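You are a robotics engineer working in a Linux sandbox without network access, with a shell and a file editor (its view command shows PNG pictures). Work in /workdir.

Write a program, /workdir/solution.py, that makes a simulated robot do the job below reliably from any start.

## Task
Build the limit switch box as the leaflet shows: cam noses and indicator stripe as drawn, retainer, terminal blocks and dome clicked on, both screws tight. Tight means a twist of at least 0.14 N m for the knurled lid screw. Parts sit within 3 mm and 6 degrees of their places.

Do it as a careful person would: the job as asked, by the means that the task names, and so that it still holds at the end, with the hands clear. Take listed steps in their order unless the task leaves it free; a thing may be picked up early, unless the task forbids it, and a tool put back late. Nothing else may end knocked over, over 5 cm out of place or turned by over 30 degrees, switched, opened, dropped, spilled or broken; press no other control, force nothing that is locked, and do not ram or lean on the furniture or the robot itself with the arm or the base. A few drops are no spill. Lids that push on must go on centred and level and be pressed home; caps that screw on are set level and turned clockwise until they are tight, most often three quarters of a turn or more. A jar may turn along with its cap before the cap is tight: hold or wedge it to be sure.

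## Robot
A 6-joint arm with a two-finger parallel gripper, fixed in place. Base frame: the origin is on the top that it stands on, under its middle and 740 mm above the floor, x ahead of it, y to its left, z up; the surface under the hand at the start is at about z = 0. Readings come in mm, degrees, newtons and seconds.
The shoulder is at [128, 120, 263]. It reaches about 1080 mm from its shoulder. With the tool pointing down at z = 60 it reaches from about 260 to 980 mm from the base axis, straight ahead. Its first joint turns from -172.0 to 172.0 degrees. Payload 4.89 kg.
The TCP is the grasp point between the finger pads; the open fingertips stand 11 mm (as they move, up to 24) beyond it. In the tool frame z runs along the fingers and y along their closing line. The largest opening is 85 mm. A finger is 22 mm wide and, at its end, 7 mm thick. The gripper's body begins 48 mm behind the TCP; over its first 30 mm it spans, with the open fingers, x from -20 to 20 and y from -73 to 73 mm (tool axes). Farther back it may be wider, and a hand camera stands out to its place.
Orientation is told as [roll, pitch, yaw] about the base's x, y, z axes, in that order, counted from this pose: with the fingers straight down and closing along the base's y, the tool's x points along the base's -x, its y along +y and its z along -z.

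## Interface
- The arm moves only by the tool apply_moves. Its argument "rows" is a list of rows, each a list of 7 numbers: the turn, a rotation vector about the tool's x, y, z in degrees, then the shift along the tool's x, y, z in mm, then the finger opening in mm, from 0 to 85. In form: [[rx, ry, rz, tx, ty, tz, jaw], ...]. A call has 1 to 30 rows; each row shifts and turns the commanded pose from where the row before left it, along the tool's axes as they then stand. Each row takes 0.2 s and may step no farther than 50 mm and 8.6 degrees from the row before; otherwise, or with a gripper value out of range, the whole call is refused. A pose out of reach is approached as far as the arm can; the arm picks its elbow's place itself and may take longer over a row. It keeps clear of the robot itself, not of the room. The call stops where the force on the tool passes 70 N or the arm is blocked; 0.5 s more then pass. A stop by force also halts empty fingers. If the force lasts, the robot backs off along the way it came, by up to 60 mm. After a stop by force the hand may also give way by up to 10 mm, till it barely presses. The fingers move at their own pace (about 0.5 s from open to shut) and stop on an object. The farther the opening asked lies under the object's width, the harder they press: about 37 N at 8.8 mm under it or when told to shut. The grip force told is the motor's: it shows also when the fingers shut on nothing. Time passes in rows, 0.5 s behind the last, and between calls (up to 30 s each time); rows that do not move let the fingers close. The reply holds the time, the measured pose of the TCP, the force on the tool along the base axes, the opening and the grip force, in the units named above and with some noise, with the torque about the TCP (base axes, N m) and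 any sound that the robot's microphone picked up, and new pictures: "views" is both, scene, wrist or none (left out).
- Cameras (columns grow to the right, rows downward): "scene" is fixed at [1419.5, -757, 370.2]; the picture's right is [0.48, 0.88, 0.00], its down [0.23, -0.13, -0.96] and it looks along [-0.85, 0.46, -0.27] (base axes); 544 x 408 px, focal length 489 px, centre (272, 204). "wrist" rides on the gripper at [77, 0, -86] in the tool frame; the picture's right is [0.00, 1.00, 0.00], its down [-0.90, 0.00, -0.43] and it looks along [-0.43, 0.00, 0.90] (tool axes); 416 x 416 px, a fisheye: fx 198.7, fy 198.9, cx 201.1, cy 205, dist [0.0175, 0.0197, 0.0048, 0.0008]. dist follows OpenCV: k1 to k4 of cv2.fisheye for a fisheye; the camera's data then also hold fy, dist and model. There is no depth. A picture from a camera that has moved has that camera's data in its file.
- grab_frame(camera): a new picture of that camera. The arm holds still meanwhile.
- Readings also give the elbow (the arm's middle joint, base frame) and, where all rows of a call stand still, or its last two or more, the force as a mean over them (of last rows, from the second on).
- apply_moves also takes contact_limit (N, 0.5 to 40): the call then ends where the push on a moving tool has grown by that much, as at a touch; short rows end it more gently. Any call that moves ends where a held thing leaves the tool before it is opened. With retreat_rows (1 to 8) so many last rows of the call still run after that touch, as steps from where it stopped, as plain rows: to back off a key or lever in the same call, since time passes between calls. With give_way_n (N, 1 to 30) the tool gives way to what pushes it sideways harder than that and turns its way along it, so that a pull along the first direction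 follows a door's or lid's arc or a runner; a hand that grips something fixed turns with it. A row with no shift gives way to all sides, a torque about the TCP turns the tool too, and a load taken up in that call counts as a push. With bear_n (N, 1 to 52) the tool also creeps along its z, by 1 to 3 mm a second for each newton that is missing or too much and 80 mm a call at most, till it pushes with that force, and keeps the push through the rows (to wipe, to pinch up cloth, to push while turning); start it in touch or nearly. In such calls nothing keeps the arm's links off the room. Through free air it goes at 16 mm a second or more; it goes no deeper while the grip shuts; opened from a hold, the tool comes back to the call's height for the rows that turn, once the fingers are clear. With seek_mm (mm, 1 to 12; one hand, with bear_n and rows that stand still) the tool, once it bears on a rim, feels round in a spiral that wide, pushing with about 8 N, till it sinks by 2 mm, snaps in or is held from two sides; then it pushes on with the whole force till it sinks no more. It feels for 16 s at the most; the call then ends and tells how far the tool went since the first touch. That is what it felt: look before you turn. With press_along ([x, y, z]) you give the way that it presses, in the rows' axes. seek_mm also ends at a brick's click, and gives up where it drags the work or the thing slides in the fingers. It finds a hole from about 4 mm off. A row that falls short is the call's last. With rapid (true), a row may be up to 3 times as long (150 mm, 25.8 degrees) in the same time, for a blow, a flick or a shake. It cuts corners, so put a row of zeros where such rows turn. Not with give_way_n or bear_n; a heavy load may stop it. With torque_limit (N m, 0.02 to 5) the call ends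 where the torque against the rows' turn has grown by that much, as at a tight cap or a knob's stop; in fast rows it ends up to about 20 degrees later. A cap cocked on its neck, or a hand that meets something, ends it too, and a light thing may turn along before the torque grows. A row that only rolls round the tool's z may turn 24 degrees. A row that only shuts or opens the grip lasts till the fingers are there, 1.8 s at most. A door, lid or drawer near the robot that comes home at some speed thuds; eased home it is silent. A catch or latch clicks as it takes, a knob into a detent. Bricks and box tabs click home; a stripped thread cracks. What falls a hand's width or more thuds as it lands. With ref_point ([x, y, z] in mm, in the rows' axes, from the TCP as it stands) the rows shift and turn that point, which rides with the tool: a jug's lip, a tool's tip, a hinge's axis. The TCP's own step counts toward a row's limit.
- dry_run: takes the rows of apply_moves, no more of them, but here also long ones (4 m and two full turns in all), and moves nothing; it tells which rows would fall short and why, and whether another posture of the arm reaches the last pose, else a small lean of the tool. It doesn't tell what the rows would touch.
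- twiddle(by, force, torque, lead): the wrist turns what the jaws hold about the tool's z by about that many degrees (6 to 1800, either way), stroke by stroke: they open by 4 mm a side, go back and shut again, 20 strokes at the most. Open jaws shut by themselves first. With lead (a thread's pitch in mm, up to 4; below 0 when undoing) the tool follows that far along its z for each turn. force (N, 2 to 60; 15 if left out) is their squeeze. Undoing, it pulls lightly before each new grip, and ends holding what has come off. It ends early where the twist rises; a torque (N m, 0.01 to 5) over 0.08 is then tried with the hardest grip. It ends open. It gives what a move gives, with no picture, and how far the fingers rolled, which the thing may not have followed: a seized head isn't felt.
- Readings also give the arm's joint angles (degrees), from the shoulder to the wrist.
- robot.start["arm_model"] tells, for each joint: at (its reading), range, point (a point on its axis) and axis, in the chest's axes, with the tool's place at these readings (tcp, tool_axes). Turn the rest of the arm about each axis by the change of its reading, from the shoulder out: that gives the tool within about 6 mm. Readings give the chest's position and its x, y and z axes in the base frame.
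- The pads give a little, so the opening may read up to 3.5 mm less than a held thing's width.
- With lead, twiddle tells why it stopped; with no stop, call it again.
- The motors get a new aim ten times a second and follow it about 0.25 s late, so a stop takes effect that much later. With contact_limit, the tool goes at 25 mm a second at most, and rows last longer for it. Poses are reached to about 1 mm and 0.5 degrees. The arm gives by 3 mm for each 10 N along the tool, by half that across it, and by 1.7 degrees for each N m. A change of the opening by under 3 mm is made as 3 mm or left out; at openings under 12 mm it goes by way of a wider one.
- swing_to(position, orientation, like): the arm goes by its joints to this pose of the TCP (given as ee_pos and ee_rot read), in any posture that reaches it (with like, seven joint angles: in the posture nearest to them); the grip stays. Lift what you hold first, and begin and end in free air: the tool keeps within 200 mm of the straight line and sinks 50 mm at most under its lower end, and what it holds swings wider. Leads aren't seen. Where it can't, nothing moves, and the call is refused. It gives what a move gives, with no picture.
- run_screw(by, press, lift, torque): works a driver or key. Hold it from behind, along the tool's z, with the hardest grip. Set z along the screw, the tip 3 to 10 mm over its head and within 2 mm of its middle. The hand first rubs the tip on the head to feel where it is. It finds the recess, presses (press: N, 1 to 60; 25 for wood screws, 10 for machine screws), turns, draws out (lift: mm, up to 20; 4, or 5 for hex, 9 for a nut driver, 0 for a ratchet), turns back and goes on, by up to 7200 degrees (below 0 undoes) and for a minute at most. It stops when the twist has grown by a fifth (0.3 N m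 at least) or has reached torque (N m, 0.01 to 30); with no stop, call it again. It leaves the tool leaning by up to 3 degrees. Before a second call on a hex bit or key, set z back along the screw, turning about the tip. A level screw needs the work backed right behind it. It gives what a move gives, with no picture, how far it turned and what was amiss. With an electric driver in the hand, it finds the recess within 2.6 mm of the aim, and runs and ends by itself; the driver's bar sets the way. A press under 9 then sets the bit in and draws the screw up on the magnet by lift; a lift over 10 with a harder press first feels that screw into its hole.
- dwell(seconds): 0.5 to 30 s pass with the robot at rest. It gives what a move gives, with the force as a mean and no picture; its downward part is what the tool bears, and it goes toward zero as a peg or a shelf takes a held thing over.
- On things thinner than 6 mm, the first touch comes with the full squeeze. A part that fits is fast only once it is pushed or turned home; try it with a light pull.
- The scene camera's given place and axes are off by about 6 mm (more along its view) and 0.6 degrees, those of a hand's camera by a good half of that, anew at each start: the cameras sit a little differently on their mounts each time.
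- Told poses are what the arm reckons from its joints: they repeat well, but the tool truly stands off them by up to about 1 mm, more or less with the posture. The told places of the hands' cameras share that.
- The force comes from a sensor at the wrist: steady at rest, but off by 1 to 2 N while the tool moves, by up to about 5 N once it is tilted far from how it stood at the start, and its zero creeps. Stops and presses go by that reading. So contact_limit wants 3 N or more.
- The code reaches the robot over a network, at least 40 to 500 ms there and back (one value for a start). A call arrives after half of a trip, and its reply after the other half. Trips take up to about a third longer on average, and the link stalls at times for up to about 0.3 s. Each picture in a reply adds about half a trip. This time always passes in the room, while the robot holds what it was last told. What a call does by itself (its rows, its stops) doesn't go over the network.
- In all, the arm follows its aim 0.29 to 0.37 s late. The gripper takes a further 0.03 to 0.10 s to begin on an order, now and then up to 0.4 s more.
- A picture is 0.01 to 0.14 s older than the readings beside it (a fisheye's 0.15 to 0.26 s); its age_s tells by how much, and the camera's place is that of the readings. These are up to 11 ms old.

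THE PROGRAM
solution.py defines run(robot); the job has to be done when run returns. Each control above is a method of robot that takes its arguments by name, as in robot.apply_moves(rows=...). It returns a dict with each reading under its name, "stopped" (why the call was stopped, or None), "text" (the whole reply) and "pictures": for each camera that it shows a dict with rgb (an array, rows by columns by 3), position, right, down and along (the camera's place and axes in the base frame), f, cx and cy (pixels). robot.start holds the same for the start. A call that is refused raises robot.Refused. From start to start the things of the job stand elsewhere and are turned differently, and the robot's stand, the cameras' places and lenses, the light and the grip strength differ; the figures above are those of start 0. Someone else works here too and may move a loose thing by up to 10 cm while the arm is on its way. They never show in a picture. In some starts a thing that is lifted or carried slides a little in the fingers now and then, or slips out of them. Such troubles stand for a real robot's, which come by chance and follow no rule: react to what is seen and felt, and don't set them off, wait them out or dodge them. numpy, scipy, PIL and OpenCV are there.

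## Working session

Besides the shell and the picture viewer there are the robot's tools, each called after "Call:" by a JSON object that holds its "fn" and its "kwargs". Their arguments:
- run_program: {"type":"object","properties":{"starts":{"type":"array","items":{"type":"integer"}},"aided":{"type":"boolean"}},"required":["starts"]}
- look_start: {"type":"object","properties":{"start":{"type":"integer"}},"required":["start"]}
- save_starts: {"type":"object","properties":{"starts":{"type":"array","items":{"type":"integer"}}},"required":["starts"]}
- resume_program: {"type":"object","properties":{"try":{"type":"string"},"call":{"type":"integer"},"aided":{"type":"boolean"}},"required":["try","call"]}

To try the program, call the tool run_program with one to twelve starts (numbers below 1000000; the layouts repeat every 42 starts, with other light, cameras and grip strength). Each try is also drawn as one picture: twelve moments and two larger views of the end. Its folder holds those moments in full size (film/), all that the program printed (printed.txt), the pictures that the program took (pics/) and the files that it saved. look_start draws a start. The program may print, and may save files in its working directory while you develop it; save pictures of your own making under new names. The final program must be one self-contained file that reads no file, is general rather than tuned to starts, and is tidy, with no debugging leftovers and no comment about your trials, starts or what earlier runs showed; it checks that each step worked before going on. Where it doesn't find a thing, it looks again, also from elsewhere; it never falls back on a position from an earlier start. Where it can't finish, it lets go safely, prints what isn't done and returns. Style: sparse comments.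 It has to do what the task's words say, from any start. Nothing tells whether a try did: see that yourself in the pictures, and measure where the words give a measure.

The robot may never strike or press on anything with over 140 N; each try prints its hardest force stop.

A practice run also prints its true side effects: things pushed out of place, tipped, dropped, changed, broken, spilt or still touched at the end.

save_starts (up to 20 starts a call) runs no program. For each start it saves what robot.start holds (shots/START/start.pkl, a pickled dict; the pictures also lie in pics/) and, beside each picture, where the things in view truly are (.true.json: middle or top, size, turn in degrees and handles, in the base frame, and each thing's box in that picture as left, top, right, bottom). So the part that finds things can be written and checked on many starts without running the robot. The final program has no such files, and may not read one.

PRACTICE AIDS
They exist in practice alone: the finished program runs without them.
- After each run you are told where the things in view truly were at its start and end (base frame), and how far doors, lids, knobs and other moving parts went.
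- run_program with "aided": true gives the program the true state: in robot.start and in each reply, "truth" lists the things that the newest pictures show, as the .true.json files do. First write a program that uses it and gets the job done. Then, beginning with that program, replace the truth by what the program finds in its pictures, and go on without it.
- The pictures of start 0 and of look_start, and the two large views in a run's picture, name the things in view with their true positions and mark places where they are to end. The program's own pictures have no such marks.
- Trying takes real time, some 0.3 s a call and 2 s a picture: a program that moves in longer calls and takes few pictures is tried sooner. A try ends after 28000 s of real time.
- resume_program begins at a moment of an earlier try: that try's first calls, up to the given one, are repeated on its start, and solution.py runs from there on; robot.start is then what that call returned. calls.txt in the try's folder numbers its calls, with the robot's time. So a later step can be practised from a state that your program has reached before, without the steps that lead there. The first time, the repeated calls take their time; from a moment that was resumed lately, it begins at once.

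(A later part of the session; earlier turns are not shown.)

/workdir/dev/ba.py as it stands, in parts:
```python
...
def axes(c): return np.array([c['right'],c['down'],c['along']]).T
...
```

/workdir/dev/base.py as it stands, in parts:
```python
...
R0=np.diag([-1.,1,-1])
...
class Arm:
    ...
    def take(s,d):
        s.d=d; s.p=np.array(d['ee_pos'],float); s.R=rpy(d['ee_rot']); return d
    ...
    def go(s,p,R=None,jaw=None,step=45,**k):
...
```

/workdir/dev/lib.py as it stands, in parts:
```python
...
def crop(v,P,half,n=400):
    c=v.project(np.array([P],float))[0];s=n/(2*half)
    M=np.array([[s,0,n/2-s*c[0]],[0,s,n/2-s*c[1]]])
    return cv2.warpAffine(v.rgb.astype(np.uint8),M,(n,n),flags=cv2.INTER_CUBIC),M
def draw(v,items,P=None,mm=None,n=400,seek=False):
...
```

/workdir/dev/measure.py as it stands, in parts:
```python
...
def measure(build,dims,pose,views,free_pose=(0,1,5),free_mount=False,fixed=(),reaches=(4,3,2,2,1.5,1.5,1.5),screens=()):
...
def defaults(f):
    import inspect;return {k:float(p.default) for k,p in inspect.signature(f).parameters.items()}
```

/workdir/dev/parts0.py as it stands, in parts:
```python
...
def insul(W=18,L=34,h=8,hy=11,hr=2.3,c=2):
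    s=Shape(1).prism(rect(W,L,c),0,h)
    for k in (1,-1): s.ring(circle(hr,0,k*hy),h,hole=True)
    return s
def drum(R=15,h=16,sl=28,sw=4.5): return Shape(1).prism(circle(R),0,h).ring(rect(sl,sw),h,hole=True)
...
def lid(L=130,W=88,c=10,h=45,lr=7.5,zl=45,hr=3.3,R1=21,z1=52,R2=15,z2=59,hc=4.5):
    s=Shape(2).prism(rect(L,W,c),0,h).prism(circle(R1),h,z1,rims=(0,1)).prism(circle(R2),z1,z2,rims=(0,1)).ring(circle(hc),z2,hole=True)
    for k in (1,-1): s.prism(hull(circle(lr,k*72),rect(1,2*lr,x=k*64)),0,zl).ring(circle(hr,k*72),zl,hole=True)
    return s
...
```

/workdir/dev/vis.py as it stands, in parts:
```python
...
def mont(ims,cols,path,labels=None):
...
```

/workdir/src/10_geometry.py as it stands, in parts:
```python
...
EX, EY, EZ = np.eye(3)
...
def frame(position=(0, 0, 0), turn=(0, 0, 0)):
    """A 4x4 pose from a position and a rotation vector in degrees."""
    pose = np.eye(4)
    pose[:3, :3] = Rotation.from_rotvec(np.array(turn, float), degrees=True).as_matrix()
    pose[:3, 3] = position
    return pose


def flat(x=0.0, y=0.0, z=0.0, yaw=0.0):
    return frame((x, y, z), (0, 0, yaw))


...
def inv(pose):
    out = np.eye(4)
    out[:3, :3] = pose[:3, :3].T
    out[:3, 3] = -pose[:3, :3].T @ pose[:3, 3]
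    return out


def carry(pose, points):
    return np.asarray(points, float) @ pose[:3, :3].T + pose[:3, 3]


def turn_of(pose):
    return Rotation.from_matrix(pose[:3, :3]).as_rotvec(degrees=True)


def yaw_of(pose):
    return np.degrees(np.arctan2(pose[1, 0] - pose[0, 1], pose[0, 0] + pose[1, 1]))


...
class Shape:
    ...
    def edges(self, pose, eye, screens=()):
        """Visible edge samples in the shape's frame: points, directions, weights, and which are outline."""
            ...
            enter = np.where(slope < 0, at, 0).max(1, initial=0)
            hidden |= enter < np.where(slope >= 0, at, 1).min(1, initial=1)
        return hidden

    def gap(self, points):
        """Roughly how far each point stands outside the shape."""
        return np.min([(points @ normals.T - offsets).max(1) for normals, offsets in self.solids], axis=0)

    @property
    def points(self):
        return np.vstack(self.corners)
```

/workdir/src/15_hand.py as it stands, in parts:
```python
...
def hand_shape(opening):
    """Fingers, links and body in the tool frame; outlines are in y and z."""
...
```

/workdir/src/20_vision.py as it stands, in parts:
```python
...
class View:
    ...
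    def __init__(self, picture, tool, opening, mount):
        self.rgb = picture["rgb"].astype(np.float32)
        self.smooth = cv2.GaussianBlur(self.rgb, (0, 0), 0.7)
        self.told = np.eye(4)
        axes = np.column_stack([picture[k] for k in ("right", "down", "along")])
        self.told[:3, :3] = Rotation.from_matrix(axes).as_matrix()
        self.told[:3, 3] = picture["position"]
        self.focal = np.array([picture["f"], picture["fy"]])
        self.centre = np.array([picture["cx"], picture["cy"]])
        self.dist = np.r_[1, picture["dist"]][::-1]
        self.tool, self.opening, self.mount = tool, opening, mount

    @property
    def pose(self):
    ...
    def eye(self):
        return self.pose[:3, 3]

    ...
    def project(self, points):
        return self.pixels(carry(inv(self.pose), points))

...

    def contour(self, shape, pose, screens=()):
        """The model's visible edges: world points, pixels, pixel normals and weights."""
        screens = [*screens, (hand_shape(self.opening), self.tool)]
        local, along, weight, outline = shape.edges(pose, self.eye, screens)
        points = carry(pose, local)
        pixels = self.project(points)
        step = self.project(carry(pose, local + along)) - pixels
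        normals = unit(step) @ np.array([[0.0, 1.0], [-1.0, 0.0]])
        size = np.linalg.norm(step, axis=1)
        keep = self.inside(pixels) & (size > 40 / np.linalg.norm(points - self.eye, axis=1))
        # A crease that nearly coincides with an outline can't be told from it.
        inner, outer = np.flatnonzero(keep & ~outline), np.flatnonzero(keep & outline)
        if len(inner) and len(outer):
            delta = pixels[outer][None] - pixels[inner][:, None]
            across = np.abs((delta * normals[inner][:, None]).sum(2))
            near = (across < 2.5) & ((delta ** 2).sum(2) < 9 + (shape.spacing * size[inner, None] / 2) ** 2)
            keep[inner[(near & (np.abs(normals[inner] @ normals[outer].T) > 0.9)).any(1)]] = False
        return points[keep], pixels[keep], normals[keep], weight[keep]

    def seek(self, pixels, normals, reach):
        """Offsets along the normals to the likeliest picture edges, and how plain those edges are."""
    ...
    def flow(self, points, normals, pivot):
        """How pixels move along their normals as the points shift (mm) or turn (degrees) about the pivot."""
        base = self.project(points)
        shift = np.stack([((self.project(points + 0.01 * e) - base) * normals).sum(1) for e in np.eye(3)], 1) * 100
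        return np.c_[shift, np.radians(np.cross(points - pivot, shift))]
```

View /workdir/v/a.jpg

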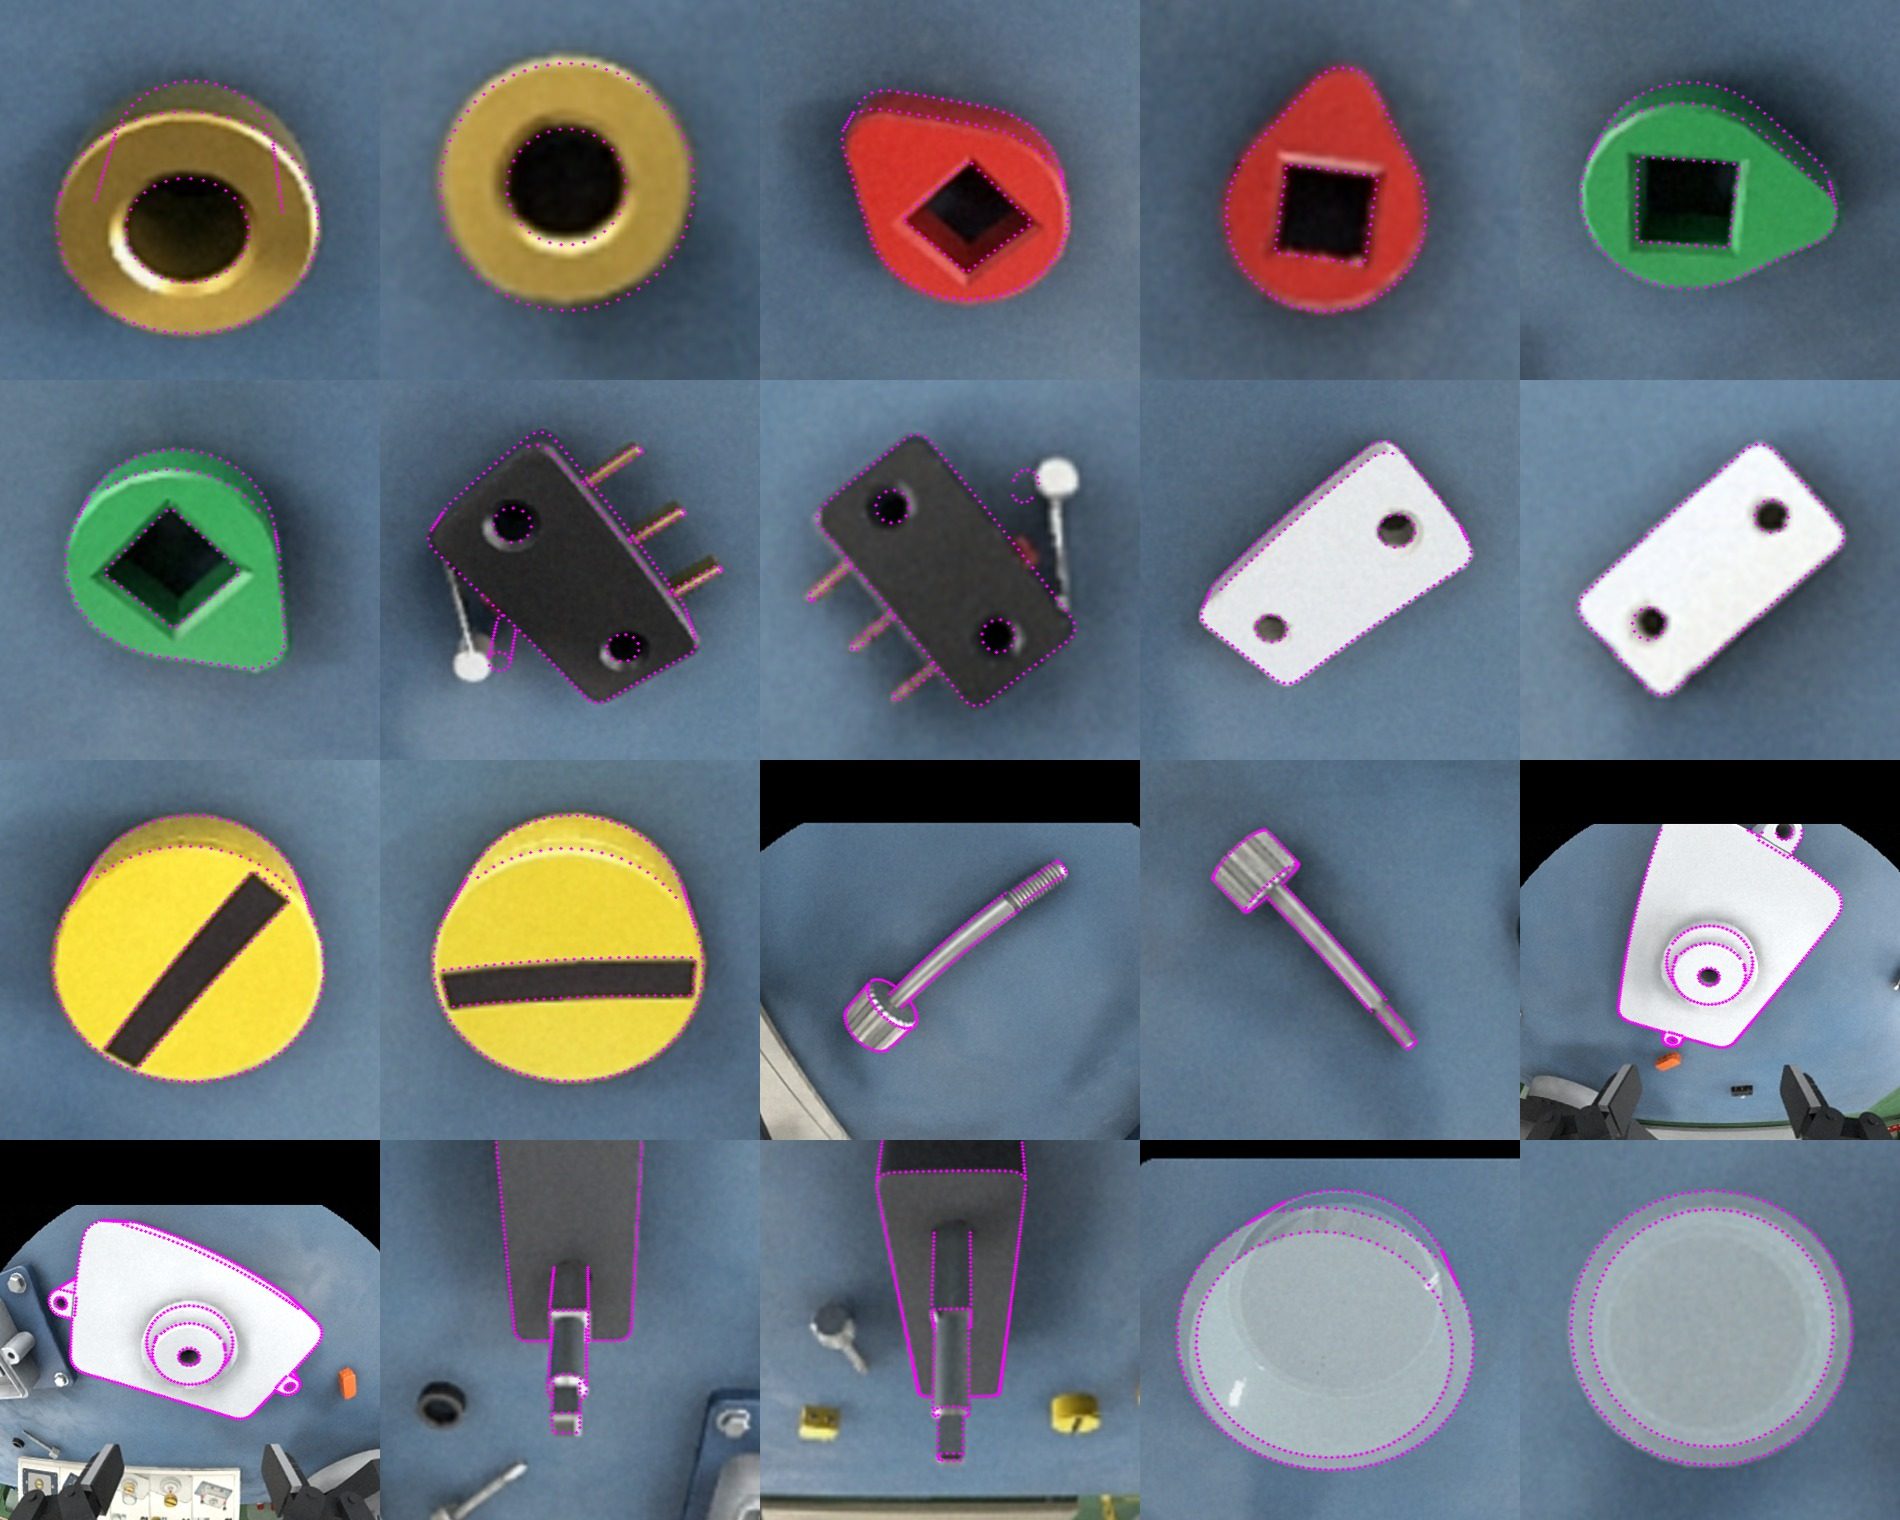

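```bash
cd /workdir; cat > dev/e1.py <<'E'
def err(a,p,R): return (a.p-p).round(2),np.degrees(Rot.from_matrix(a.R@R.T).as_rotvec()).round(2)
def run(robot):
    a=Arm(robot)
    for tgt in ([450,-520,60],[500,-560,40],[430,-600,70]):
        tgt=np.array(tgt,float)
        d=a.go(tgt,R0,30);print('go',*err(a,tgt,R0),d['time_s'])
        for k in range(2):
            d=a.take(robot.apply_moves(rows=[[0,0,0,0,0,0,30]]));print(' zero',*err(a,tgt,R0),d['time_s'])
        for k in range(4):
            d=a.go(tgt,R0);print(' corr',*err(a,tgt,R0),d['time_s'])
    p=a.p.copy()
    for k in range(8):
        d=a.take(robot.apply_moves(rows=[[0,0,0,0,0.2,0,30]]));print(' step.2',*err(a,p,R0))
    p=a.p.copy()
    for k in range(4):
        d=a.take(robot.apply_moves(rows=[[0,0,0,0,0,5,30]]));print(' stepz5',*err(a,p,R0))
    p=a.p.copy()
    for k in range(4):
        d=a.take(robot.apply_moves(rows=[[0,0,0,0,0,-1,30]]*5));print(' stepz-1x5',*err(a,p,R0))
    for jaw in (0,15,24,35,50,85):
        a.go([450,-540,36],R0,jaw)
        d=a.take(robot.apply_moves(rows=[[0,0,0,0,0,1.5,jaw]]*22,contact_limit=4));print(jaw,d['opening'],d['ee_pos'],d['contact_force'],d['stopped'],d['time_s'])
        d=a.take(robot.dwell(seconds=.5));print('   ',d['ee_pos'],d['contact_force'])
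    print(d['text'])
    a.go([450,-540,36],R0,0)
    d=a.take(robot.apply_moves(rows=[[0,0,0,0,0,30,0]],contact_limit=4));print(d['text'])
    for k in range(4):
        d=a.take(robot.apply_moves(rows=[[0,0,0,0,0,1,0],[0]*7,[0]*7]));print(d['ee_pos'],d['contact_force'])
    a.go([450,-540,30],R0,0)
    d=a.take(robot.apply_moves(rows=[[0]*7]*10,bear_n=15));print(d['text'])
    d=a.take(robot.apply_moves(rows=[[0]*7]*2));print(d['ee_pos'],d['contact_force'])
    a.go([450,-540,60],R0,30)
    print(robot.dry_run(rows=[[0,0,0,-900,0,0,30]]))
    print(robot.dry_run(rows=[[0,0,170,0,0,0,30],[0,0,170,0,0,0,30]]))
    print(robot.dry_run(rows=[[0,0,0,400,200,0,30]]))
    print(robot.dry_run(rows=[[0,0,0,40,0,0,30]]))
E
cat dev/base.py dev/e1.py > solution.py
```

```text
(no output)
```

Call:
{"fn": "run_program", "kwargs": {"starts": [6]}}

```text
start 6: the program ran to its end; ended at 84 s after 69 calls; force stops 0; side effects: none; picture: runs/008_start6/film.png
truly, at the start (base frame, mm): shaft bush middle [868.0, -92.0, 9.0], turned 165.0 degrees; cam shaft middle [715.0, -205.0, 51.0], turned 0.0 degrees; red cam middle [705.0, -422.0, 5.0], turned -99.0 degrees; cam spacer middle [641.0, -145.0, 5.0], turned 9.0 degrees; green cam middle [728.0, -369.0, 5.0], turned -161.0 degrees; microswitch middle [98.0, -365.0, 5.0], turned -173.0 degrees; microswitch middle [324.0, -511.0, 5.0], turned 128.0 degrees; switch insulator middle [636.0, -542.0, 4.0], turned 41.0 degrees; switch box lid middle [343.0, -321.0, 30.0], turned -25.0 degrees; indicator drum middle [915.0, -131.0, 8.0], turned 1.0 degrees; switch retainer middle [187.0, -265.0, 6.0], turned 36.0 degrees; grey terminal block middle [782.0, -406.0, 8.0], turned 6.0 degrees; blue terminal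 block middle [685.0, -307.0, 8.0], turned 110.0 degrees; yellow terminal block middle [932.0, -302.0, 8.0], turned -114.0 degrees; knurled lid screw middle [827.0, -260.0, 6.0], turned 3.0 degrees; knurled lid screw middle [579.0, -153.0, 6.0], turned -50.0 degrees
truly, at the end (base frame, mm): shaft bush middle [868.0, -92.0, 9.0], turned 165.0 degrees; cam shaft middle [715.0, -205.0, 51.0], turned 0.0 degrees; red cam middle [705.0, -422.0, 5.0], turned -99.0 degrees; cam spacer middle [641.0, -145.0, 5.0], turned 9.0 degrees; green cam middle [728.0, -369.0, 5.0], turned -161.0 degrees; microswitch middle [98.0, -365.0, 5.0], turned -173.0 degrees; microswitch middle [324.0, -511.0, 5.0], turned 128.0 degrees; switch insulator middle [636.0, -542.0, 4.0], turned 41.0 degrees; switch box lid middle [343.0, -321.0, 30.0], turned -25.0 degrees; indicator drum middle [915.0, -131.0, 8.0], turned 1.0 degrees; switch retainer middle [187.0, -265.0, 6.0], turned 36.0 degrees; blue terminal block middle [685.0, -307.0, 8.0], turned 110.0 degrees; yellow terminal block middle [932.0, -302.0, 8.0], turned -114.0 degrees; knurled lid screw middle [827.0, -260.0, 6.0], turned 3.0 degrees; knurled lid screw middle [579.0, -153.0, 6.0], turned -50.0 degrees; clear dome middle [499.0, -433.0, 13.0], turned 7.0 degrees
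t: [0.0, 0.0, 0.0]
contact_force: [-0.9, -0.1, 0.8]
torque: [0.05, -0.08, 0.03]
opening: 0.0
grasp_force: 32.5
joint angles: [-65.8, 44.7, 0.0, 95.1, 139.8, 90.0, -65.8]
elbow: [188.9, -270.0, 565.0]
joints allow a turn about the tool's z of: [240.0, -110.0]
chest position: [0.0, 0.0, 263.1]
chest axes: [[1.0, 0.0, 0.0], [0.0, 1.0, 0.0], [0.0, 0.0, 1.0]]
stopped in row 1: the force on the tool changed by as much as was asked; the commanded pose now lies on the row's line, as far along as the tool got
[449.7, -539.6, 24.2] [-1.0, 0.4, 2.5]
[449.7, -539.6, 24.2] [-1.6, 1.1, 4.9]
[449.7, -539.6, 24.2] [-1.9, 2.1, 7.3]
[449.7, -539.6, 24.2] [-2.2, 2.6, 9.7]
time_s: 81.3
ee_pos: [450.2, -540.5, 24.1]
ee_rot: [0.0, 0.0, 0.0]
contact_force: [-3.2, 4.4, 14.8]
mean force: [-2.95, 4.24, 14.37]
torque: [0.13, -0.05, 0.02]
opening: 0.0
grasp_force: 32.4
joint angles: [-65.8, 44.8, 0.0, 94.9, 139.7, 90.0, -65.8]
elbow: [189.1, -270.0, 565.0]
joints allow a turn about the tool's z of: [240.0, -110.0]
chest position: [0.0, 0.1, 263.1]
chest axes: [[1.0, 0.0, 0.0002], [0.0, 1.0, -0.0003], [-0.0002, 0.0003, 1.0]]
[450.2, -540.5, 24.1] [-3.0, 4.6, 15.0]
{'stopped': None, 'text': 'would fall short: row 1 (row 1: joint 3 at its end (1 is at the shoulder); short by 536.0 mm and 0.0 degrees; no clear posture reaches the last pose from here)', 'would fall short': 'row 1 (row 1: joint 3 at its end (1 is at the shoulder); short by 536.0 mm and 0.0 degrees; no clear posture reaches the last pose from here)', 'pictures': {}}
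{'stopped': None, 'text': 'would fall short: row 2 (row 2: joint 6 at its end (1 is at the shoulder); short by 1.0 mm and 99.0 degrees; another posture of the arm reaches the last pose)', 'would fall short': 'row 2 (row 2: joint 6 at its end (1 is at the shoulder); short by 1.0 mm and 99.0 degrees; another posture of the arm reaches the last pose)', 'pictures': {}}
{'stopped': None, 'text': "would fall short: row 1 (row 1: the arm would meet the robot's body; short by 50.0 mm and 0.0 degrees; no clear posture reaches the last pose from here; it does with the tool turned by [0.0, 15.0, 0.0] degrees about the base axes)", 'would fall short': "row 1 (row 1: the arm would meet the robot's body; short by 50.0 mm and 0.0 degrees; no clear posture reaches the last pose from here; it does with the tool turned by [0.0, 15.0, 0.0] degrees about the base axes)", 'pictures': {}}
{'stopped': None, 'text': 'every row is in reach', 'every row is in reach': '', 'pictures': {}}
```

```bash
cd /workdir; cat runs/$(ls runs | tail -1)/printed.txt | grep -v -e chest -e elbow -e joint | cut -c1-400| head -70
```

```text
go [-0.2 -1.3  0.6] [0.2 0.  0. ] 3.0
 zero [ 0.8 -0.9  0.1] [0. 0. 0.] 3.9
 zero [ 0.8 -0.8  0.2] [0. 0. 0.] 4.7
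 corr [0.  0.1 0.1] [0. 0. 0.] 5.6
 corr [0.1 0.1 0.1] [0. 0. 0.] 6.4
 corr [0.  0.1 0.1] [0. 0. 0.] 7.2
 corr [0.  0.1 0.1] [0. 0. 0.] 8.1
go [-0.4 -0.5 -0.1] [ 0.1  0.1 -0. ] 9.1
 zero [-0.5 -0.3 -0.3] [0. 0. 0.] 10.0
 zero [-0.6 -0.3 -0.3] [0. 0. 0.] 10.9
 corr [ 0.5  0.2 -0.4] [0. 0. 0.] 11.7
 corr [-0.5 -0.4  0.7] [0. 0. 0.] 12.6
 corr [ 0.3  0.1 -0.4] [0. 0. 0.] 13.4
 corr [ 0.2  0.2 -0.4] [0. 0. 0.] 14.3
go [-0.7 -0.1  0.3] [ 0.  -0.1  0. ] 15.5
 zero [-0.6 -0.1  0.3] [0. 0. 0.] 16.3
 zero [-0.6 -0.1  0.3] [0. 0. 0.] 17.1
 corr [0.2 0.5 0.3] [0. 0. 0.] 18.0
 corr [ 0.1 -0.7  0.4] [0. 0. 0.] 19.0
 corr [ 0.3  0.5 -0.7] [0. 0. 0.] 19.8
 corr [-0.5 -0.1  0.4] [0. 0. 0.] 20.7
 step.2 [ 0.   0.  -0.1] [0. 0. 0.]
 step.2 [0. 0. 0.] [0. 0. 0.]
 step.2 [0. 0. 0.] [0. 0. 0.]
 step.2 [0. 0. 0.] [0. 0. 0.]
 step.2 [0.8 0.4 0.1] [0. 0. 0.]
 step.2 [ 0.3  1.4 -0.1] [0. 0. 0.]
 step.2 [ 0.3  1.3 -0.1] [0. 0. 0.]
 step.2 [ 0.3  1.4 -0.1] [0. 0. 0.]
 stepz5 [ 0.   0.  -5.6] [0. 0. 0.]
 stepz5 [  0.2   0.1 -10. ] [0. 0. 0.]
 stepz5 [ -0.2  -0.3 -15.3] [0. 0. 0.]
 stepz5 [  0.2  -0.3 -19.9] [0. 0. 0.]
 stepz-1x5 [ 0.1 -0.1  5.1] [0. 0. 0.]
 stepz-1x5 [-0.4  0.   9.3] [0. 0. 0.]
 stepz-1x5 [-0.4  0.1 15.1] [0. 0. 0.]
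 stepz-1x5 [-0.3  0.3 20.3] [-0.1  0.   0. ]
0 0.0 [450.3, -540.1, 24.0] [-0.5, -0.4, 0.7] stopped in row 10: the force on the tool changed by as much as was asked; the commanded pose now lies on the row's line, as far along as the tool got 41.1
    [450.4, -540.1, 24.0] [-0.5, -0.4, 0.5]
15 14.7 [450.0, -539.8, 24.4] [0.0, 0.3, 0.5] stopped in row 10: the force on the tool changed by as much as was asked; the commanded pose now lies on the row's line, as far along as the tool got 46.1
    [450.0, -539.9, 24.4] [-0.3, -0.1, 0.2]
24 23.9 [450.0, -539.9, 24.1] [-0.2, -0.4, 0.2] stopped in row 10: the force on the tool changed by as much as was asked; the commanded pose now lies on the row's line, as far along as the tool got 51.1
    [450.1, -540.0, 24.1] [-0.2, -0.4, 0.2]
35 34.9 [450.0, -539.8, 23.4] [-0.2, 0.4, 0.5] stopped in row 11: the force on the tool changed by as much as was asked; the commanded pose now lies on the row's line, as far along as the tool got 56.4
    [450.0, -539.8, 23.4] [-0.3, 0.4, 0.5]
50 50.0 [450.2, -540.2, 21.1] [-0.7, 0.2, 0.5] stopped in row 12: the force on the tool changed by as much as was asked; the commanded pose now lies on the row's line, as far along as the tool got 61.9
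    [450.2, -540.2, 21.1] [-0.6, 0.0, 0.4]
85 84.8 [449.9, -540.0, 11.2] [-0.5, -0.2, 1.2] stopped in row 20: the force on the tool changed by as much as was asked; the commanded pose now lies on the row's line, as far along as the tool got 68.9
    [449.9, -540.0, 11.2] [-0.7, -0.5, 0.8]
time_s: 70.0
ee_pos: [449.9, -540.0, 11.2]
ee_rot: [0.0, 0.0, 0.0]
contact_force: [-0.7, -0.5, 0.8]
mean force: [-0.59, -0.43, 0.83]
torque: [0.05, -0.08, 0.01]
opening: 84.8
grasp_force: 0.3
time_s: 72.8
ee_pos: [449.7, -539.6, 24.2]
ee_rot: [0.0, 0.0, 0.0]
contact_force: [-0.9, -0.1, 0.8]
torque: [0.05, -0.08, 0.03]
opening: 0.0
grasp_force: 32.5
stopped in row 1: the force on the tool changed by as much as was asked; the commanded pose now lies on the row's line, as far along as the tool got
[449.7, -539.6, 24.2] [-1.0, 0.4, 2.5]
[449.7, -539.6, 24.2] [-1.6, 1.1, 4.9]
[449.7, -539.6, 24.2] [-1.9, 2.1, 7.3]
[449.7, -539.6, 24.2] [-2.2, 2.6, 9.7]
time_s: 81.3
```

```bash
cd /workdir; cat >> src/20_vision.py <<'E'

    def agreement(self, pixels, normals):
        """How strongly the picture changes across these normals, less how it changes along them."""
        if self.tensor is None:
            gx, gy = (cv2.Sobel(self.smooth, cv2.CV_32F, *d, scale=0.125) for d in ((1, 0), (0, 1)))
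            xx, yy, xy = (gx * gx).sum(2), (gy * gy).sum(2), (gx * gy).sum(2)
            self.tensor = np.dstack([xx - yy, 2 * xy]) / (np.sqrt((xx + yy) * (xx + yy + 15 ** 2)) + 4)[..., None]
        grid = pixels.astype(np.float32).reshape(-1, pixels.shape[-2], 2)
        field = cv2.remap(self.tensor, grid, None, cv2.INTER_LINEAR).reshape(pixels.shape)
        return (field[..., 0] * (normals[:, 0] ** 2 - normals[:, 1] ** 2)
                + field[..., 1] * 2 * normals[:, 0] * normals[:, 1])


def nudged(pose, step, pivot):
    return frame(pivot + step[:3], step[3:]) @ frame(-pivot) @ pose


def match_score(shape, pose, views, screens=()):
    """The share of the model's visible edges that the pictures show, from 0 to 1."""
    total = count = 0.0
    for view in views:
        _, pixels, normals, weight = view.contour(shape, pose, screens)
        if len(pixels):
            offset, plain = view.seek(pixels, normals, 2)
            aligned = np.clip(view.agreement(pixels + normals * offset[:, None], normals) * 4, 0, 1)
            total += (weight * np.sqrt(plain) * aligned * np.exp(-(offset / 1.1) ** 2)).sum()
            count += weight.sum()
    return total / (count + 5)


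def refine(shape, pose, views, spread, screens=(), reaches=(3, 2, 1.5, 1.5), axes=np.eye(3), prior=None):
    """Pulls the model onto the pictures' edges. spread: the doubt in mm and degrees about the given axes."""
    basis = np.kron(np.eye(2), axes) * spread
    prior = pose if prior is None else prior
    for reach in reaches:
        pivot = carry(pose, shape.middle)
        rows = []
        for view in views:
            points, pixels, normals, weight = view.contour(shape, pose, screens)
            if len(points):
                offset, plain = view.seek(pixels, normals, reach)
                rows.append(np.c_[view.flow(points, normals, pivot) @ basis, offset, weight * plain])
        if not rows:
            break
        gone = np.r_[pivot - carry(prior, shape.middle), turn_of(pose @ inv(prior))]
        step = robust_step(np.vstack(rows), reach, np.linalg.pinv(basis) @ gone)
        pose = nudged(pose, basis @ step, pivot)
    return pose


def robust_step(rows, reach, gone):
    """Solves rows of [slopes, offset, weight] for a step in units of the prior's spread."""
    slopes, offset, weight = rows[:, :-2], rows[:, -2], rows[:, -1]
    step = np.zeros(slopes.shape[1])
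    for _ in range(5):
        trust = weight / (1 + ((offset - slopes @ step) / (0.35 * reach)) ** 2)
        step = np.linalg.solve(slopes.T @ (slopes * trust[:, None]) + np.eye(len(step)),
                               slopes.T @ (trust * offset) - gone)
    return step


def shift_grid(radius, step, a=EX, b=EY):
    line = np.arange(-int(radius / step), int(radius / step) + 1) * step
    grid = np.array([u * a + v * b for u in line for v in line])
    return grid[np.linalg.norm(grid, axis=1) <= radius + 1e-6]


def scan(shape, poses, views, shifts, screens=(), keep=3):
    """The poses, each at its best shift, whose edges agree best with the pictures."""
    found = []
    for pose in poses:
        total, count = np.zeros(len(shifts)), 8.0
        for view in views:
            points, pixels, normals, weight = view.contour(shape, pose, screens)
            some = slice(None, None, 1 + len(points) // 160)
            points, pixels, normals, weight = points[some], pixels[some], normals[some], weight[some]
            if len(points):
                slopes = np.stack([view.project(points + e) - pixels for e in np.eye(3)])
                total += view.agreement(pixels + np.tensordot(shifts, slopes, 1), normals) @ weight
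                count += weight.sum()
        best = total.argmax()
        found.append((total[best] / count, frame(shifts[best]) @ pose))
    return [pose for _, pose in sorted(found, key=lambda item: -item[0])[:keep]]


ON_TABLE = np.array([3, 3, 0.5, 0, 0, 10])


def locate(shape, poses, views, radius, screens=(), spread=ON_TABLE, keep=3):
    """The best fit near any of the poses, and its score."""
    step = min(np.linalg.norm(view.eye - poses[0][:3, 3]) for view in views) / 160
    starts = scan(shape, poses, views, shift_grid(radius, max(step, radius / 22)), screens, keep)
    fits = [refine(shape, pose, views, spread, screens) for pose in starts]
    return max(((pose, match_score(shape, pose, views, screens)) for pose in fits), key=lambda fit: fit[1])


def calibrate(shape, pose, views, fingers):
    """Finds the camera's seat on its mount together with the pose of a fixed thing seen from many sides."""
    spread = np.array([3, 3, 0.5, 0.05, 0.05, 3, 4, 4, 4, 0.4, 0.4, 0.4])
    for reach in (5, 4, 3, 2, 2, 1.5, 1.5):
        pivot, rows = carry(pose, shape.middle), []
        for view in views:
            for thing, where, moves in ((shape, pose, 1), (fingers, view.tool, 0)):
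                points, pixels, normals, weight = view.contour(thing, where, behind_hand=moves)
                if len(points):
                    offset, plain = view.seek(pixels, normals, reach)
                    seat = -view.flow(points, normals, view.eye) @ np.kron(np.eye(2), view.pose[:3, :3])
                    rows.append(np.c_[np.c_[moves * view.flow(points, normals, pivot), seat] * spread, offset,
                                      weight * plain])
        mount = views[0].mount
        gone = np.r_[0, 0, pose[2, 3], turn_of(pose)[:2], 0, mount[:3, 3], turn_of(mount)] / spread
        step = robust_step(np.vstack(rows), reach, gone) * spread
        pose = nudged(pose, step[:6], pivot)
        mount[:] = mount @ frame(step[6:9], step[9:])
    return pose
E
python3 - <<'E'
import re
p='/workdir/src/20_vision.py';s=open(p).read()
s=s.replace("self.tool, self.opening, self.mount = tool, opening, mount\n","self.tool, self.opening, self.mount = tool, opening, mount\n        self.tensor = None\n")
s=s.replace("def contour(self, shape, pose, screens=()):","def contour(self, shape, pose, screens=(), behind_hand=True):")
s=s.replace("        screens = [*screens, (hand_shape(self.opening), self.tool)]\n","        if behind_hand:\n            screens = [*screens, (hand_shape(self.opening), self.tool)]\n")
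open(p,'w').write(s)
p='/workdir/src/10_geometry.py';s=open(p).read()
s+='''
    @property
    def middle(self):
        points = self.points
        return (points.min(0) + points.max(0)) / 2
'''
open(p,'w').write(s)
E
python3 - <<'E'
import sys;sys.path.insert(0,'/workdir/dev')
from parts0 import *
L=pickle.load(open('runs/007_start6/log.pkl','rb'))[:55]
mount=frame([4.1,3.5,3.1],[-.2,-.03,.14])
V=[mk(l,mount) for l in L];ims=[]
def go(f,pose,key,init={},**k):
    vs=[v for v in V if v.tag.startswith(key)];print(key)
    sh,pose,d=measure(f,{**defaults(f),**init},pose,vs,reaches=(4,3,2,2,1.5,1.5),**k)
    P=carry(pose,sh.middle)
    ims.extend(draw(v,[(sh,pose)],P=P,mm=np.ptp(sh.points,axis=0).max()*.7+3,n=380) for v in (vs[0],vs[-1]))
    for v in V: v.mount=mount
F=(0,1,2,5)
go(insul,flat(635.4,-542,-1,41),'switch ins',free_pose=F,fixed=('h',))
go(insul,flat(635.4,-542,-1,41),'switch ins',free_pose=F,fixed=('h',),free_mount=True)
go(drum,flat(914,-131,-1,1.6),'indic',free_pose=F,fixed=('h',))
go(drum,flat(914,-131,-1,1.6),'indic',free_pose=F,fixed=('h',),free_mount=True)
go(bush,flat(867,-92,-1),'shaft bush',free_pose=(0,1,2),fixed=('h','r'))
go(switch,flat(324.9,-512.2,-1,128),'microswitch_6',init=dict(rx=19,ry=6,px=-16.3),free_pose=F,fixed=('h','z0','pz0','pt'))
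go(cam,flat(703.85,-424,-1,81.7),'red',free_pose=F,fixed=('h',))
go(lid,flat(342.5,-321,-1,-24.5),'lid',init=dict(R1=22.3,z1=49,R2=17.6),free_pose=F,fixed=('z2',),free_mount=True)
mont(ims,6,'v/a.jpg')
for l in L: pass
v=V[0];im,M=crop(v,carry(v.tool,[0,42,5]),30,600);im2,M=crop(v,carry(v.tool,[0,-42,5]),30,600)
mont([(im/255)**.6*255,(im2/255)**.6*255],2,'v/b.jpg')
E
```

```text
switch ins
pose [ 635.36 -542.03   -1.01] 40.94 tilt 0.0 rms 0.29 n 808 q 0.66
   W=18.02(0.02), L=34.15(0.04), hy=10.94(0.03), hr=2.19(0.02), c=2.36(0.08)
switch ins
pose [ 635.37 -542.09    0.7 ] 40.43 tilt 0.0 rms 0.25 n 793 q 0.72
   W=18.12(0.11), L=34.16(0.19), hy=10.94(0.07), hr=2.20(0.02), c=2.27(0.09)
   mount [3.96 6.63 2.66] [ 1.11 -0.26  0.62] [0.11 0.33 0.31 0.15 0.12 0.26]
indic
pose [ 914.08 -130.91   -1.17] 1.59 tilt 0.0 rms 0.34 n 833 q 0.51
   R=15.04(0.01), sl=27.96(0.10), sw=4.94(0.03)
indic
pose [ 914.12 -130.8    22.34] 6.65 tilt 0.0 rms 0.29 n 908 q 0.6
   R=16.55(0.18), sl=30.80(0.35), sw=5.43(0.07)
   mount [  1.22  25.64 -15.63] [-0.77  4.39 -2.38] [0.6  1.21 0.93 0.12 0.84 0.54]
shaft bush
pose [866.79 -91.9   -1.57] 0.0 tilt 0.0 rms 0.38 n 640 q 0.47
   R=11.07(0.01), zf=10.91(0.13), hr=5.21(0.02)
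microswitch_6
pose [ 324.89 -512.17   -1.18] 127.99 tilt 0.0 rms 0.38 n 1187 q 0.27
   W=17.63(0.03), L=33.57(0.05), hy=10.84(0.04), hx=-0.07(0.04), hr=2.13(0.03), rx=18.04(0.16), ry=6.19(0.14), rr=2.11(0.13), z1=5.95(0.25), px=-15.72(0.08), py=9.01(0.04), pz1=7.55(0.12)
red
pose [ 703.9  -424.12   -1.55] 81.74 tilt 0.0 rms 0.38 n 439 q 0.44
   R=11.38(0.02), nx=12.49(0.19), nr=4.37(0.15), sq=10.28(0.06)
lid
pose [ 342.52 -321.05   -0.91] -28.7 tilt 0.0 rms 0.28 n 1695 q 0.58
   L=130.31(0.14), W=88.16(0.09), c=10.34(0.13), h=45.13(0.09), lr=7.48(0.04), zl=45.47(0.09), hr=3.32(0.04), R1=22.28(0.06), z1=49.11(0.18), R2=17.63(0.03), hc=5.02(0.05)
   mount [8.23 4.73 2.78] [-0.1  -3.28  2.73] [0.96 1.17 0.96 0.04 0.76 0.62]
```

View /workdir/v/b.jpg

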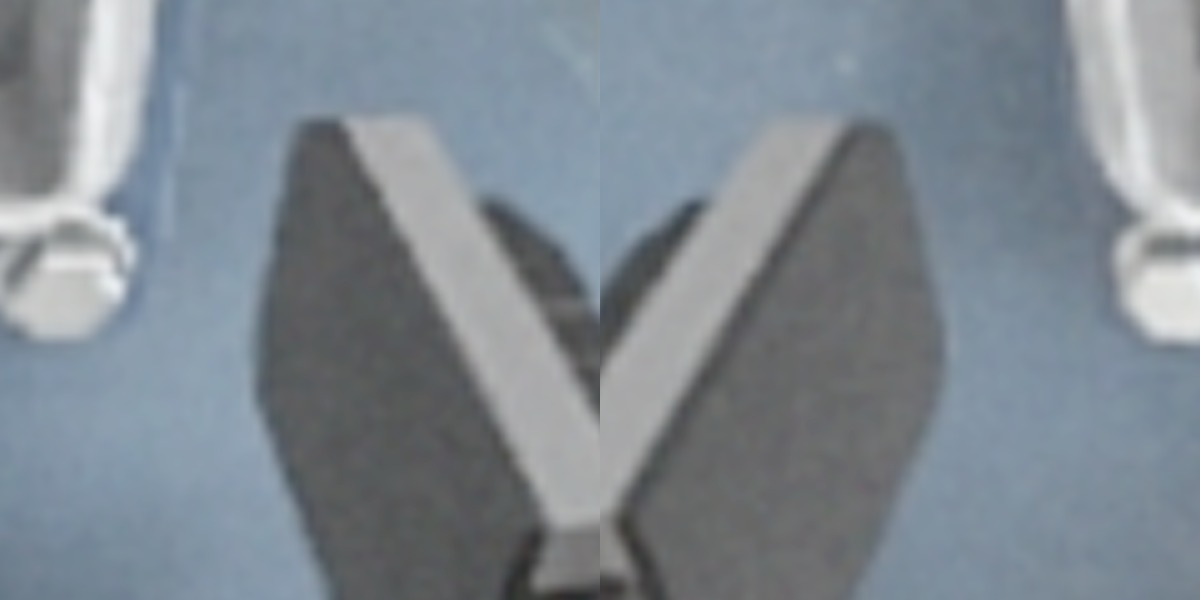

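```bash
cd /workdir; cat > dev/joint.py <<'E'
from parts0 import *
def joint(items,mount,zfree=True,focal=False):
    poses=[p for _,p,_ in items];n=len(items)
    for reach in (3,2,2,1.5,1.5,1.5):
        rows=[]
        for k,(sh,_,vs) in enumerate(items):
            for v in vs:
                P,px,nr,w=v.contour(sh,poses[k]);off,q=v.seek(px,nr,reach);F=v.flow(P,nr,poses[k][:3,3])
                J=np.zeros((len(P),3*n+8));J[:,3*k:3*k+3]=F[:,[0,1,5]];J[:,-8]=F[:,2]*zfree
                J[:,-7]=((px-v.centre)*nr).sum(1)/100*focal
                J[:,-6:]=-v.flow(P,nr,v.eye)@np.kron(np.eye(2),v.pose[:3,:3]);rows.append(np.c_[J*3,off,w*q])
        s=robust_step(np.vstack(rows),reach,np.zeros(3*n+8))*3
        for k in range(n): poses[k]=nudged(poses[k],np.array([s[3*k],s[3*k+1],s[-8],0,0,s[3*k+2]]),poses[k][:3,3])
        mount[:]=mount@frame(s[-6:-3],s[-3:])
        for v in {id(v):v for it in items for v in it[2]}.values(): v.focal=v.focal*(1+s[-7]/100)
    R=np.vstack(rows);print(mount[:3,3].round(2),turn_of(mount).round(2),'z',poses[0][2,3].round(2),v.focal,np.median(abs(R[R[:,-1]>.5,-2])).round(3),[(p[:2,3].round(2),round(yaw_of(p),2)) for p in poses])
    return poses
E
python3 - <<'E'
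import sys;sys.path.insert(0,'/workdir/dev')
from joint import *
L=pickle.load(open('runs/007_start6/log.pkl','rb'))[:55]
for zf,fo in ((1,0),(0,0),(1,1)):
    mount=frame([4.1,3.5,3.1],[-.2,-.03,.14])
    V=[mk(l,mount) for l in L];g=lambda k:[v for v in V if v.tag.startswith(k)]
    z=-1*zf
    lidm=lid(R1=22.3,z1=49,R2=17.6,hc=5)
    items=[(insul(hr=2.2,c=2.4),flat(635.4,-542,z,41),g('switch ins')),(drum(sw=5),flat(914,-131,z,1.6),g('indic')),(lidm,flat(342.5,-321,z,-24.5),g('lid')+g('box')+g('microswitch_6'))]
    joint(items,mount,zf,fo)
    if not fo:
        vs=V[:7]+[V[9],V[11],V[13],V[8],V[10],V[14]]
        measure(housing,{**defaults(housing),'zs':33.5,'zl':38,'zg':33.5,'zp':34.5,'zb':27.5,'zr':24.5,'zt':29.5},flat(549.4,-319.7),vs,fixed=('lc','ll','lw'))
E
```

```text
Traceback (most recent call last):
  File "<stdin>", line 10, in <module>
  File "/workdir/dev/joint.py", line 8, in joint
    P,px,nr,w=v.contour(sh,poses[k]);off,q=v.seek(px,nr,reach);F=v.flow(P,nr,poses[k][:3,3])
                                           ~~~~~~^^^^^^^^^^^^^
  File "/workdir/src/20_vision.py", line 73, in seek
    colours = self.sample(np.stack([line - side, line, line + side])).mean(0)
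              ~~~~~~~~~~~^^^^^^^^^^^^^^^^^^^^^^^^^^^^^^^^^^^^^^^^^^^^
  File "/workdir/src/20_vision.py", line 45, in sample
    found = cv2.remap(self.smooth, grid, None, cv2.INTER_LINEAR, borderMode=cv2.BORDER_REPLICATE)
cv2.error: OpenCV(4.12.0) /io/opencv/modules/imgproc/src/imgwarp.cpp:1703: error: (-215:Assertion failed) !_map1.empty() in function 'remap'
```

```bash
cd /workdir; sed -i 's/P,px,nr,w=v.contour(sh,poses\[k\]);off/P,px,nr,w=v.contour(sh,poses[k])\n                if len(P)<5: continue\n                off/' dev/joint.py; python3 - <<'E'
import sys;sys.path.insert(0,'/workdir/dev')
from joint import *
L=pickle.load(open('runs/007_start6/log.pkl','rb'))[:55]
for zf,fo in ((1,0),(0,0),(1,1)):
    mount=frame([4.1,3.5,3.1],[-.2,-.03,.14])
    V=[mk(l,mount) for l in L];g=lambda k:[v for v in V if v.tag.startswith(k)]
    z=-1*zf
    lidm=lid(R1=22.3,z1=49,R2=17.6,hc=5)
    items=[(insul(hr=2.2,c=2.4),flat(635.4,-542,z,41),g('switch ins')),(drum(sw=5),flat(914,-131,z,1.6),g('indic')),(lidm,flat(342.5,-321,z,-24.5),g('lid')+g('box')+g('microswitch_6'))]
    joint(items,mount,zf,fo)
    if not fo:
        vs=V[:7]+[V[9],V[11],V[13],V[8],V[10],V[14]]
        measure(housing,{**defaults(housing),'zs':33.5,'zl':38,'zg':33.5,'zp':34.5,'zb':27.5,'zr':24.5,'zt':29.5},flat(549.4,-319.7),vs,fixed=('lc','ll','lw'))
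E
```

```text
[4.25 3.96 2.79] [-0.15 -0.15  0.14] z -0.84 [198.7 198.9] 0.316 [(array([ 635.42, -542.08]), np.float64(40.81)), (array([ 914.08, -130.92]), np.float64(1.42)), (array([ 342.43, -320.9 ]), np.float64(-24.64))]
pose [ 549.5  -319.74    0.  ] 0.03 tilt 0.0 rms 0.32 n 10691 q 0.42
   L=130.28(0.06), W=88.09(0.04), c=10.46(0.12), zs=33.76(0.05), zl=37.78(0.04), il=117.70(0.05), iw=75.47(0.04), lx=71.93(0.05), lr=7.43(0.03), zg=33.38(0.06), hr=2.96(0.03), px=-39.90(0.03), pl=18.02(0.06), pw=34.10(0.08), zp=34.19(0.07), br=11.73(0.03), bi=8.35(0.03), zb=27.78(0.09), rx=37.92(0.04), rl=27.41(0.05), rw=65.64(0.08), zr=24.54(0.09), gx=38.42(0.06), gy=21.79(0.06), gs=5.49(0.07), zt=29.33(0.12), qx=-40.14(0.04), qy=11.03(0.02), qr=1.98(0.02), zq=67.55(0.11), bx=87.12(0.09), by=44.87(0.09), bs=4.95(0.06), zh=14.69(0.14), PL=195.56(0.11), PW=109.37(0.11), zP=8.07(0.09)
[4.26 4.81 2.36] [-0.02 -0.15  0.12] z 0.0 [198.7 198.9] 0.334 [(array([ 635.47, -542.11]), np.float64(40.84)), (array([ 914.09, -130.92]), np.float64(1.42)), (array([ 342.51, -320.95]), np.float64(-24.61))]
pose [ 549.49 -319.73    0.  ] 0.04 tilt 0.0 rms 0.35 n 10680 q 0.39
   L=129.61(0.06), W=87.60(0.04), c=10.34(0.13), zs=35.06(0.05), zl=38.60(0.04), il=117.44(0.05), iw=75.43(0.04), lx=71.72(0.05), lr=7.43(0.03), zg=34.34(0.06), hr=2.97(0.04), px=-39.78(0.03), pl=17.91(0.06), pw=33.98(0.08), zp=35.12(0.07), br=11.63(0.03), bi=8.31(0.03), zb=29.37(0.10), rx=37.70(0.04), rl=27.21(0.05), rw=65.25(0.08), zr=26.04(0.10), gx=38.42(0.07), gy=21.88(0.07), gs=5.50(0.08), zt=30.09(0.12), qx=-39.73(0.03), qy=10.93(0.03), qr=1.95(0.02), zq=69.16(0.10), bx=87.13(0.10), by=44.86(0.09), bs=4.91(0.06), zh=15.30(0.15), PL=195.41(0.11), PW=108.96(0.11), zP=8.54(0.10)
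[4.25 3.98 2.82] [-0.16 -0.15  0.15] z -0.8 [198.59362319 198.79351611] 0.317 [(array([ 635.43, -542.08]), np.float64(40.81)), (array([ 914.08, -130.92]), np.float64(1.42)), (array([ 342.42, -320.9 ]), np.float64(-24.64))]
```

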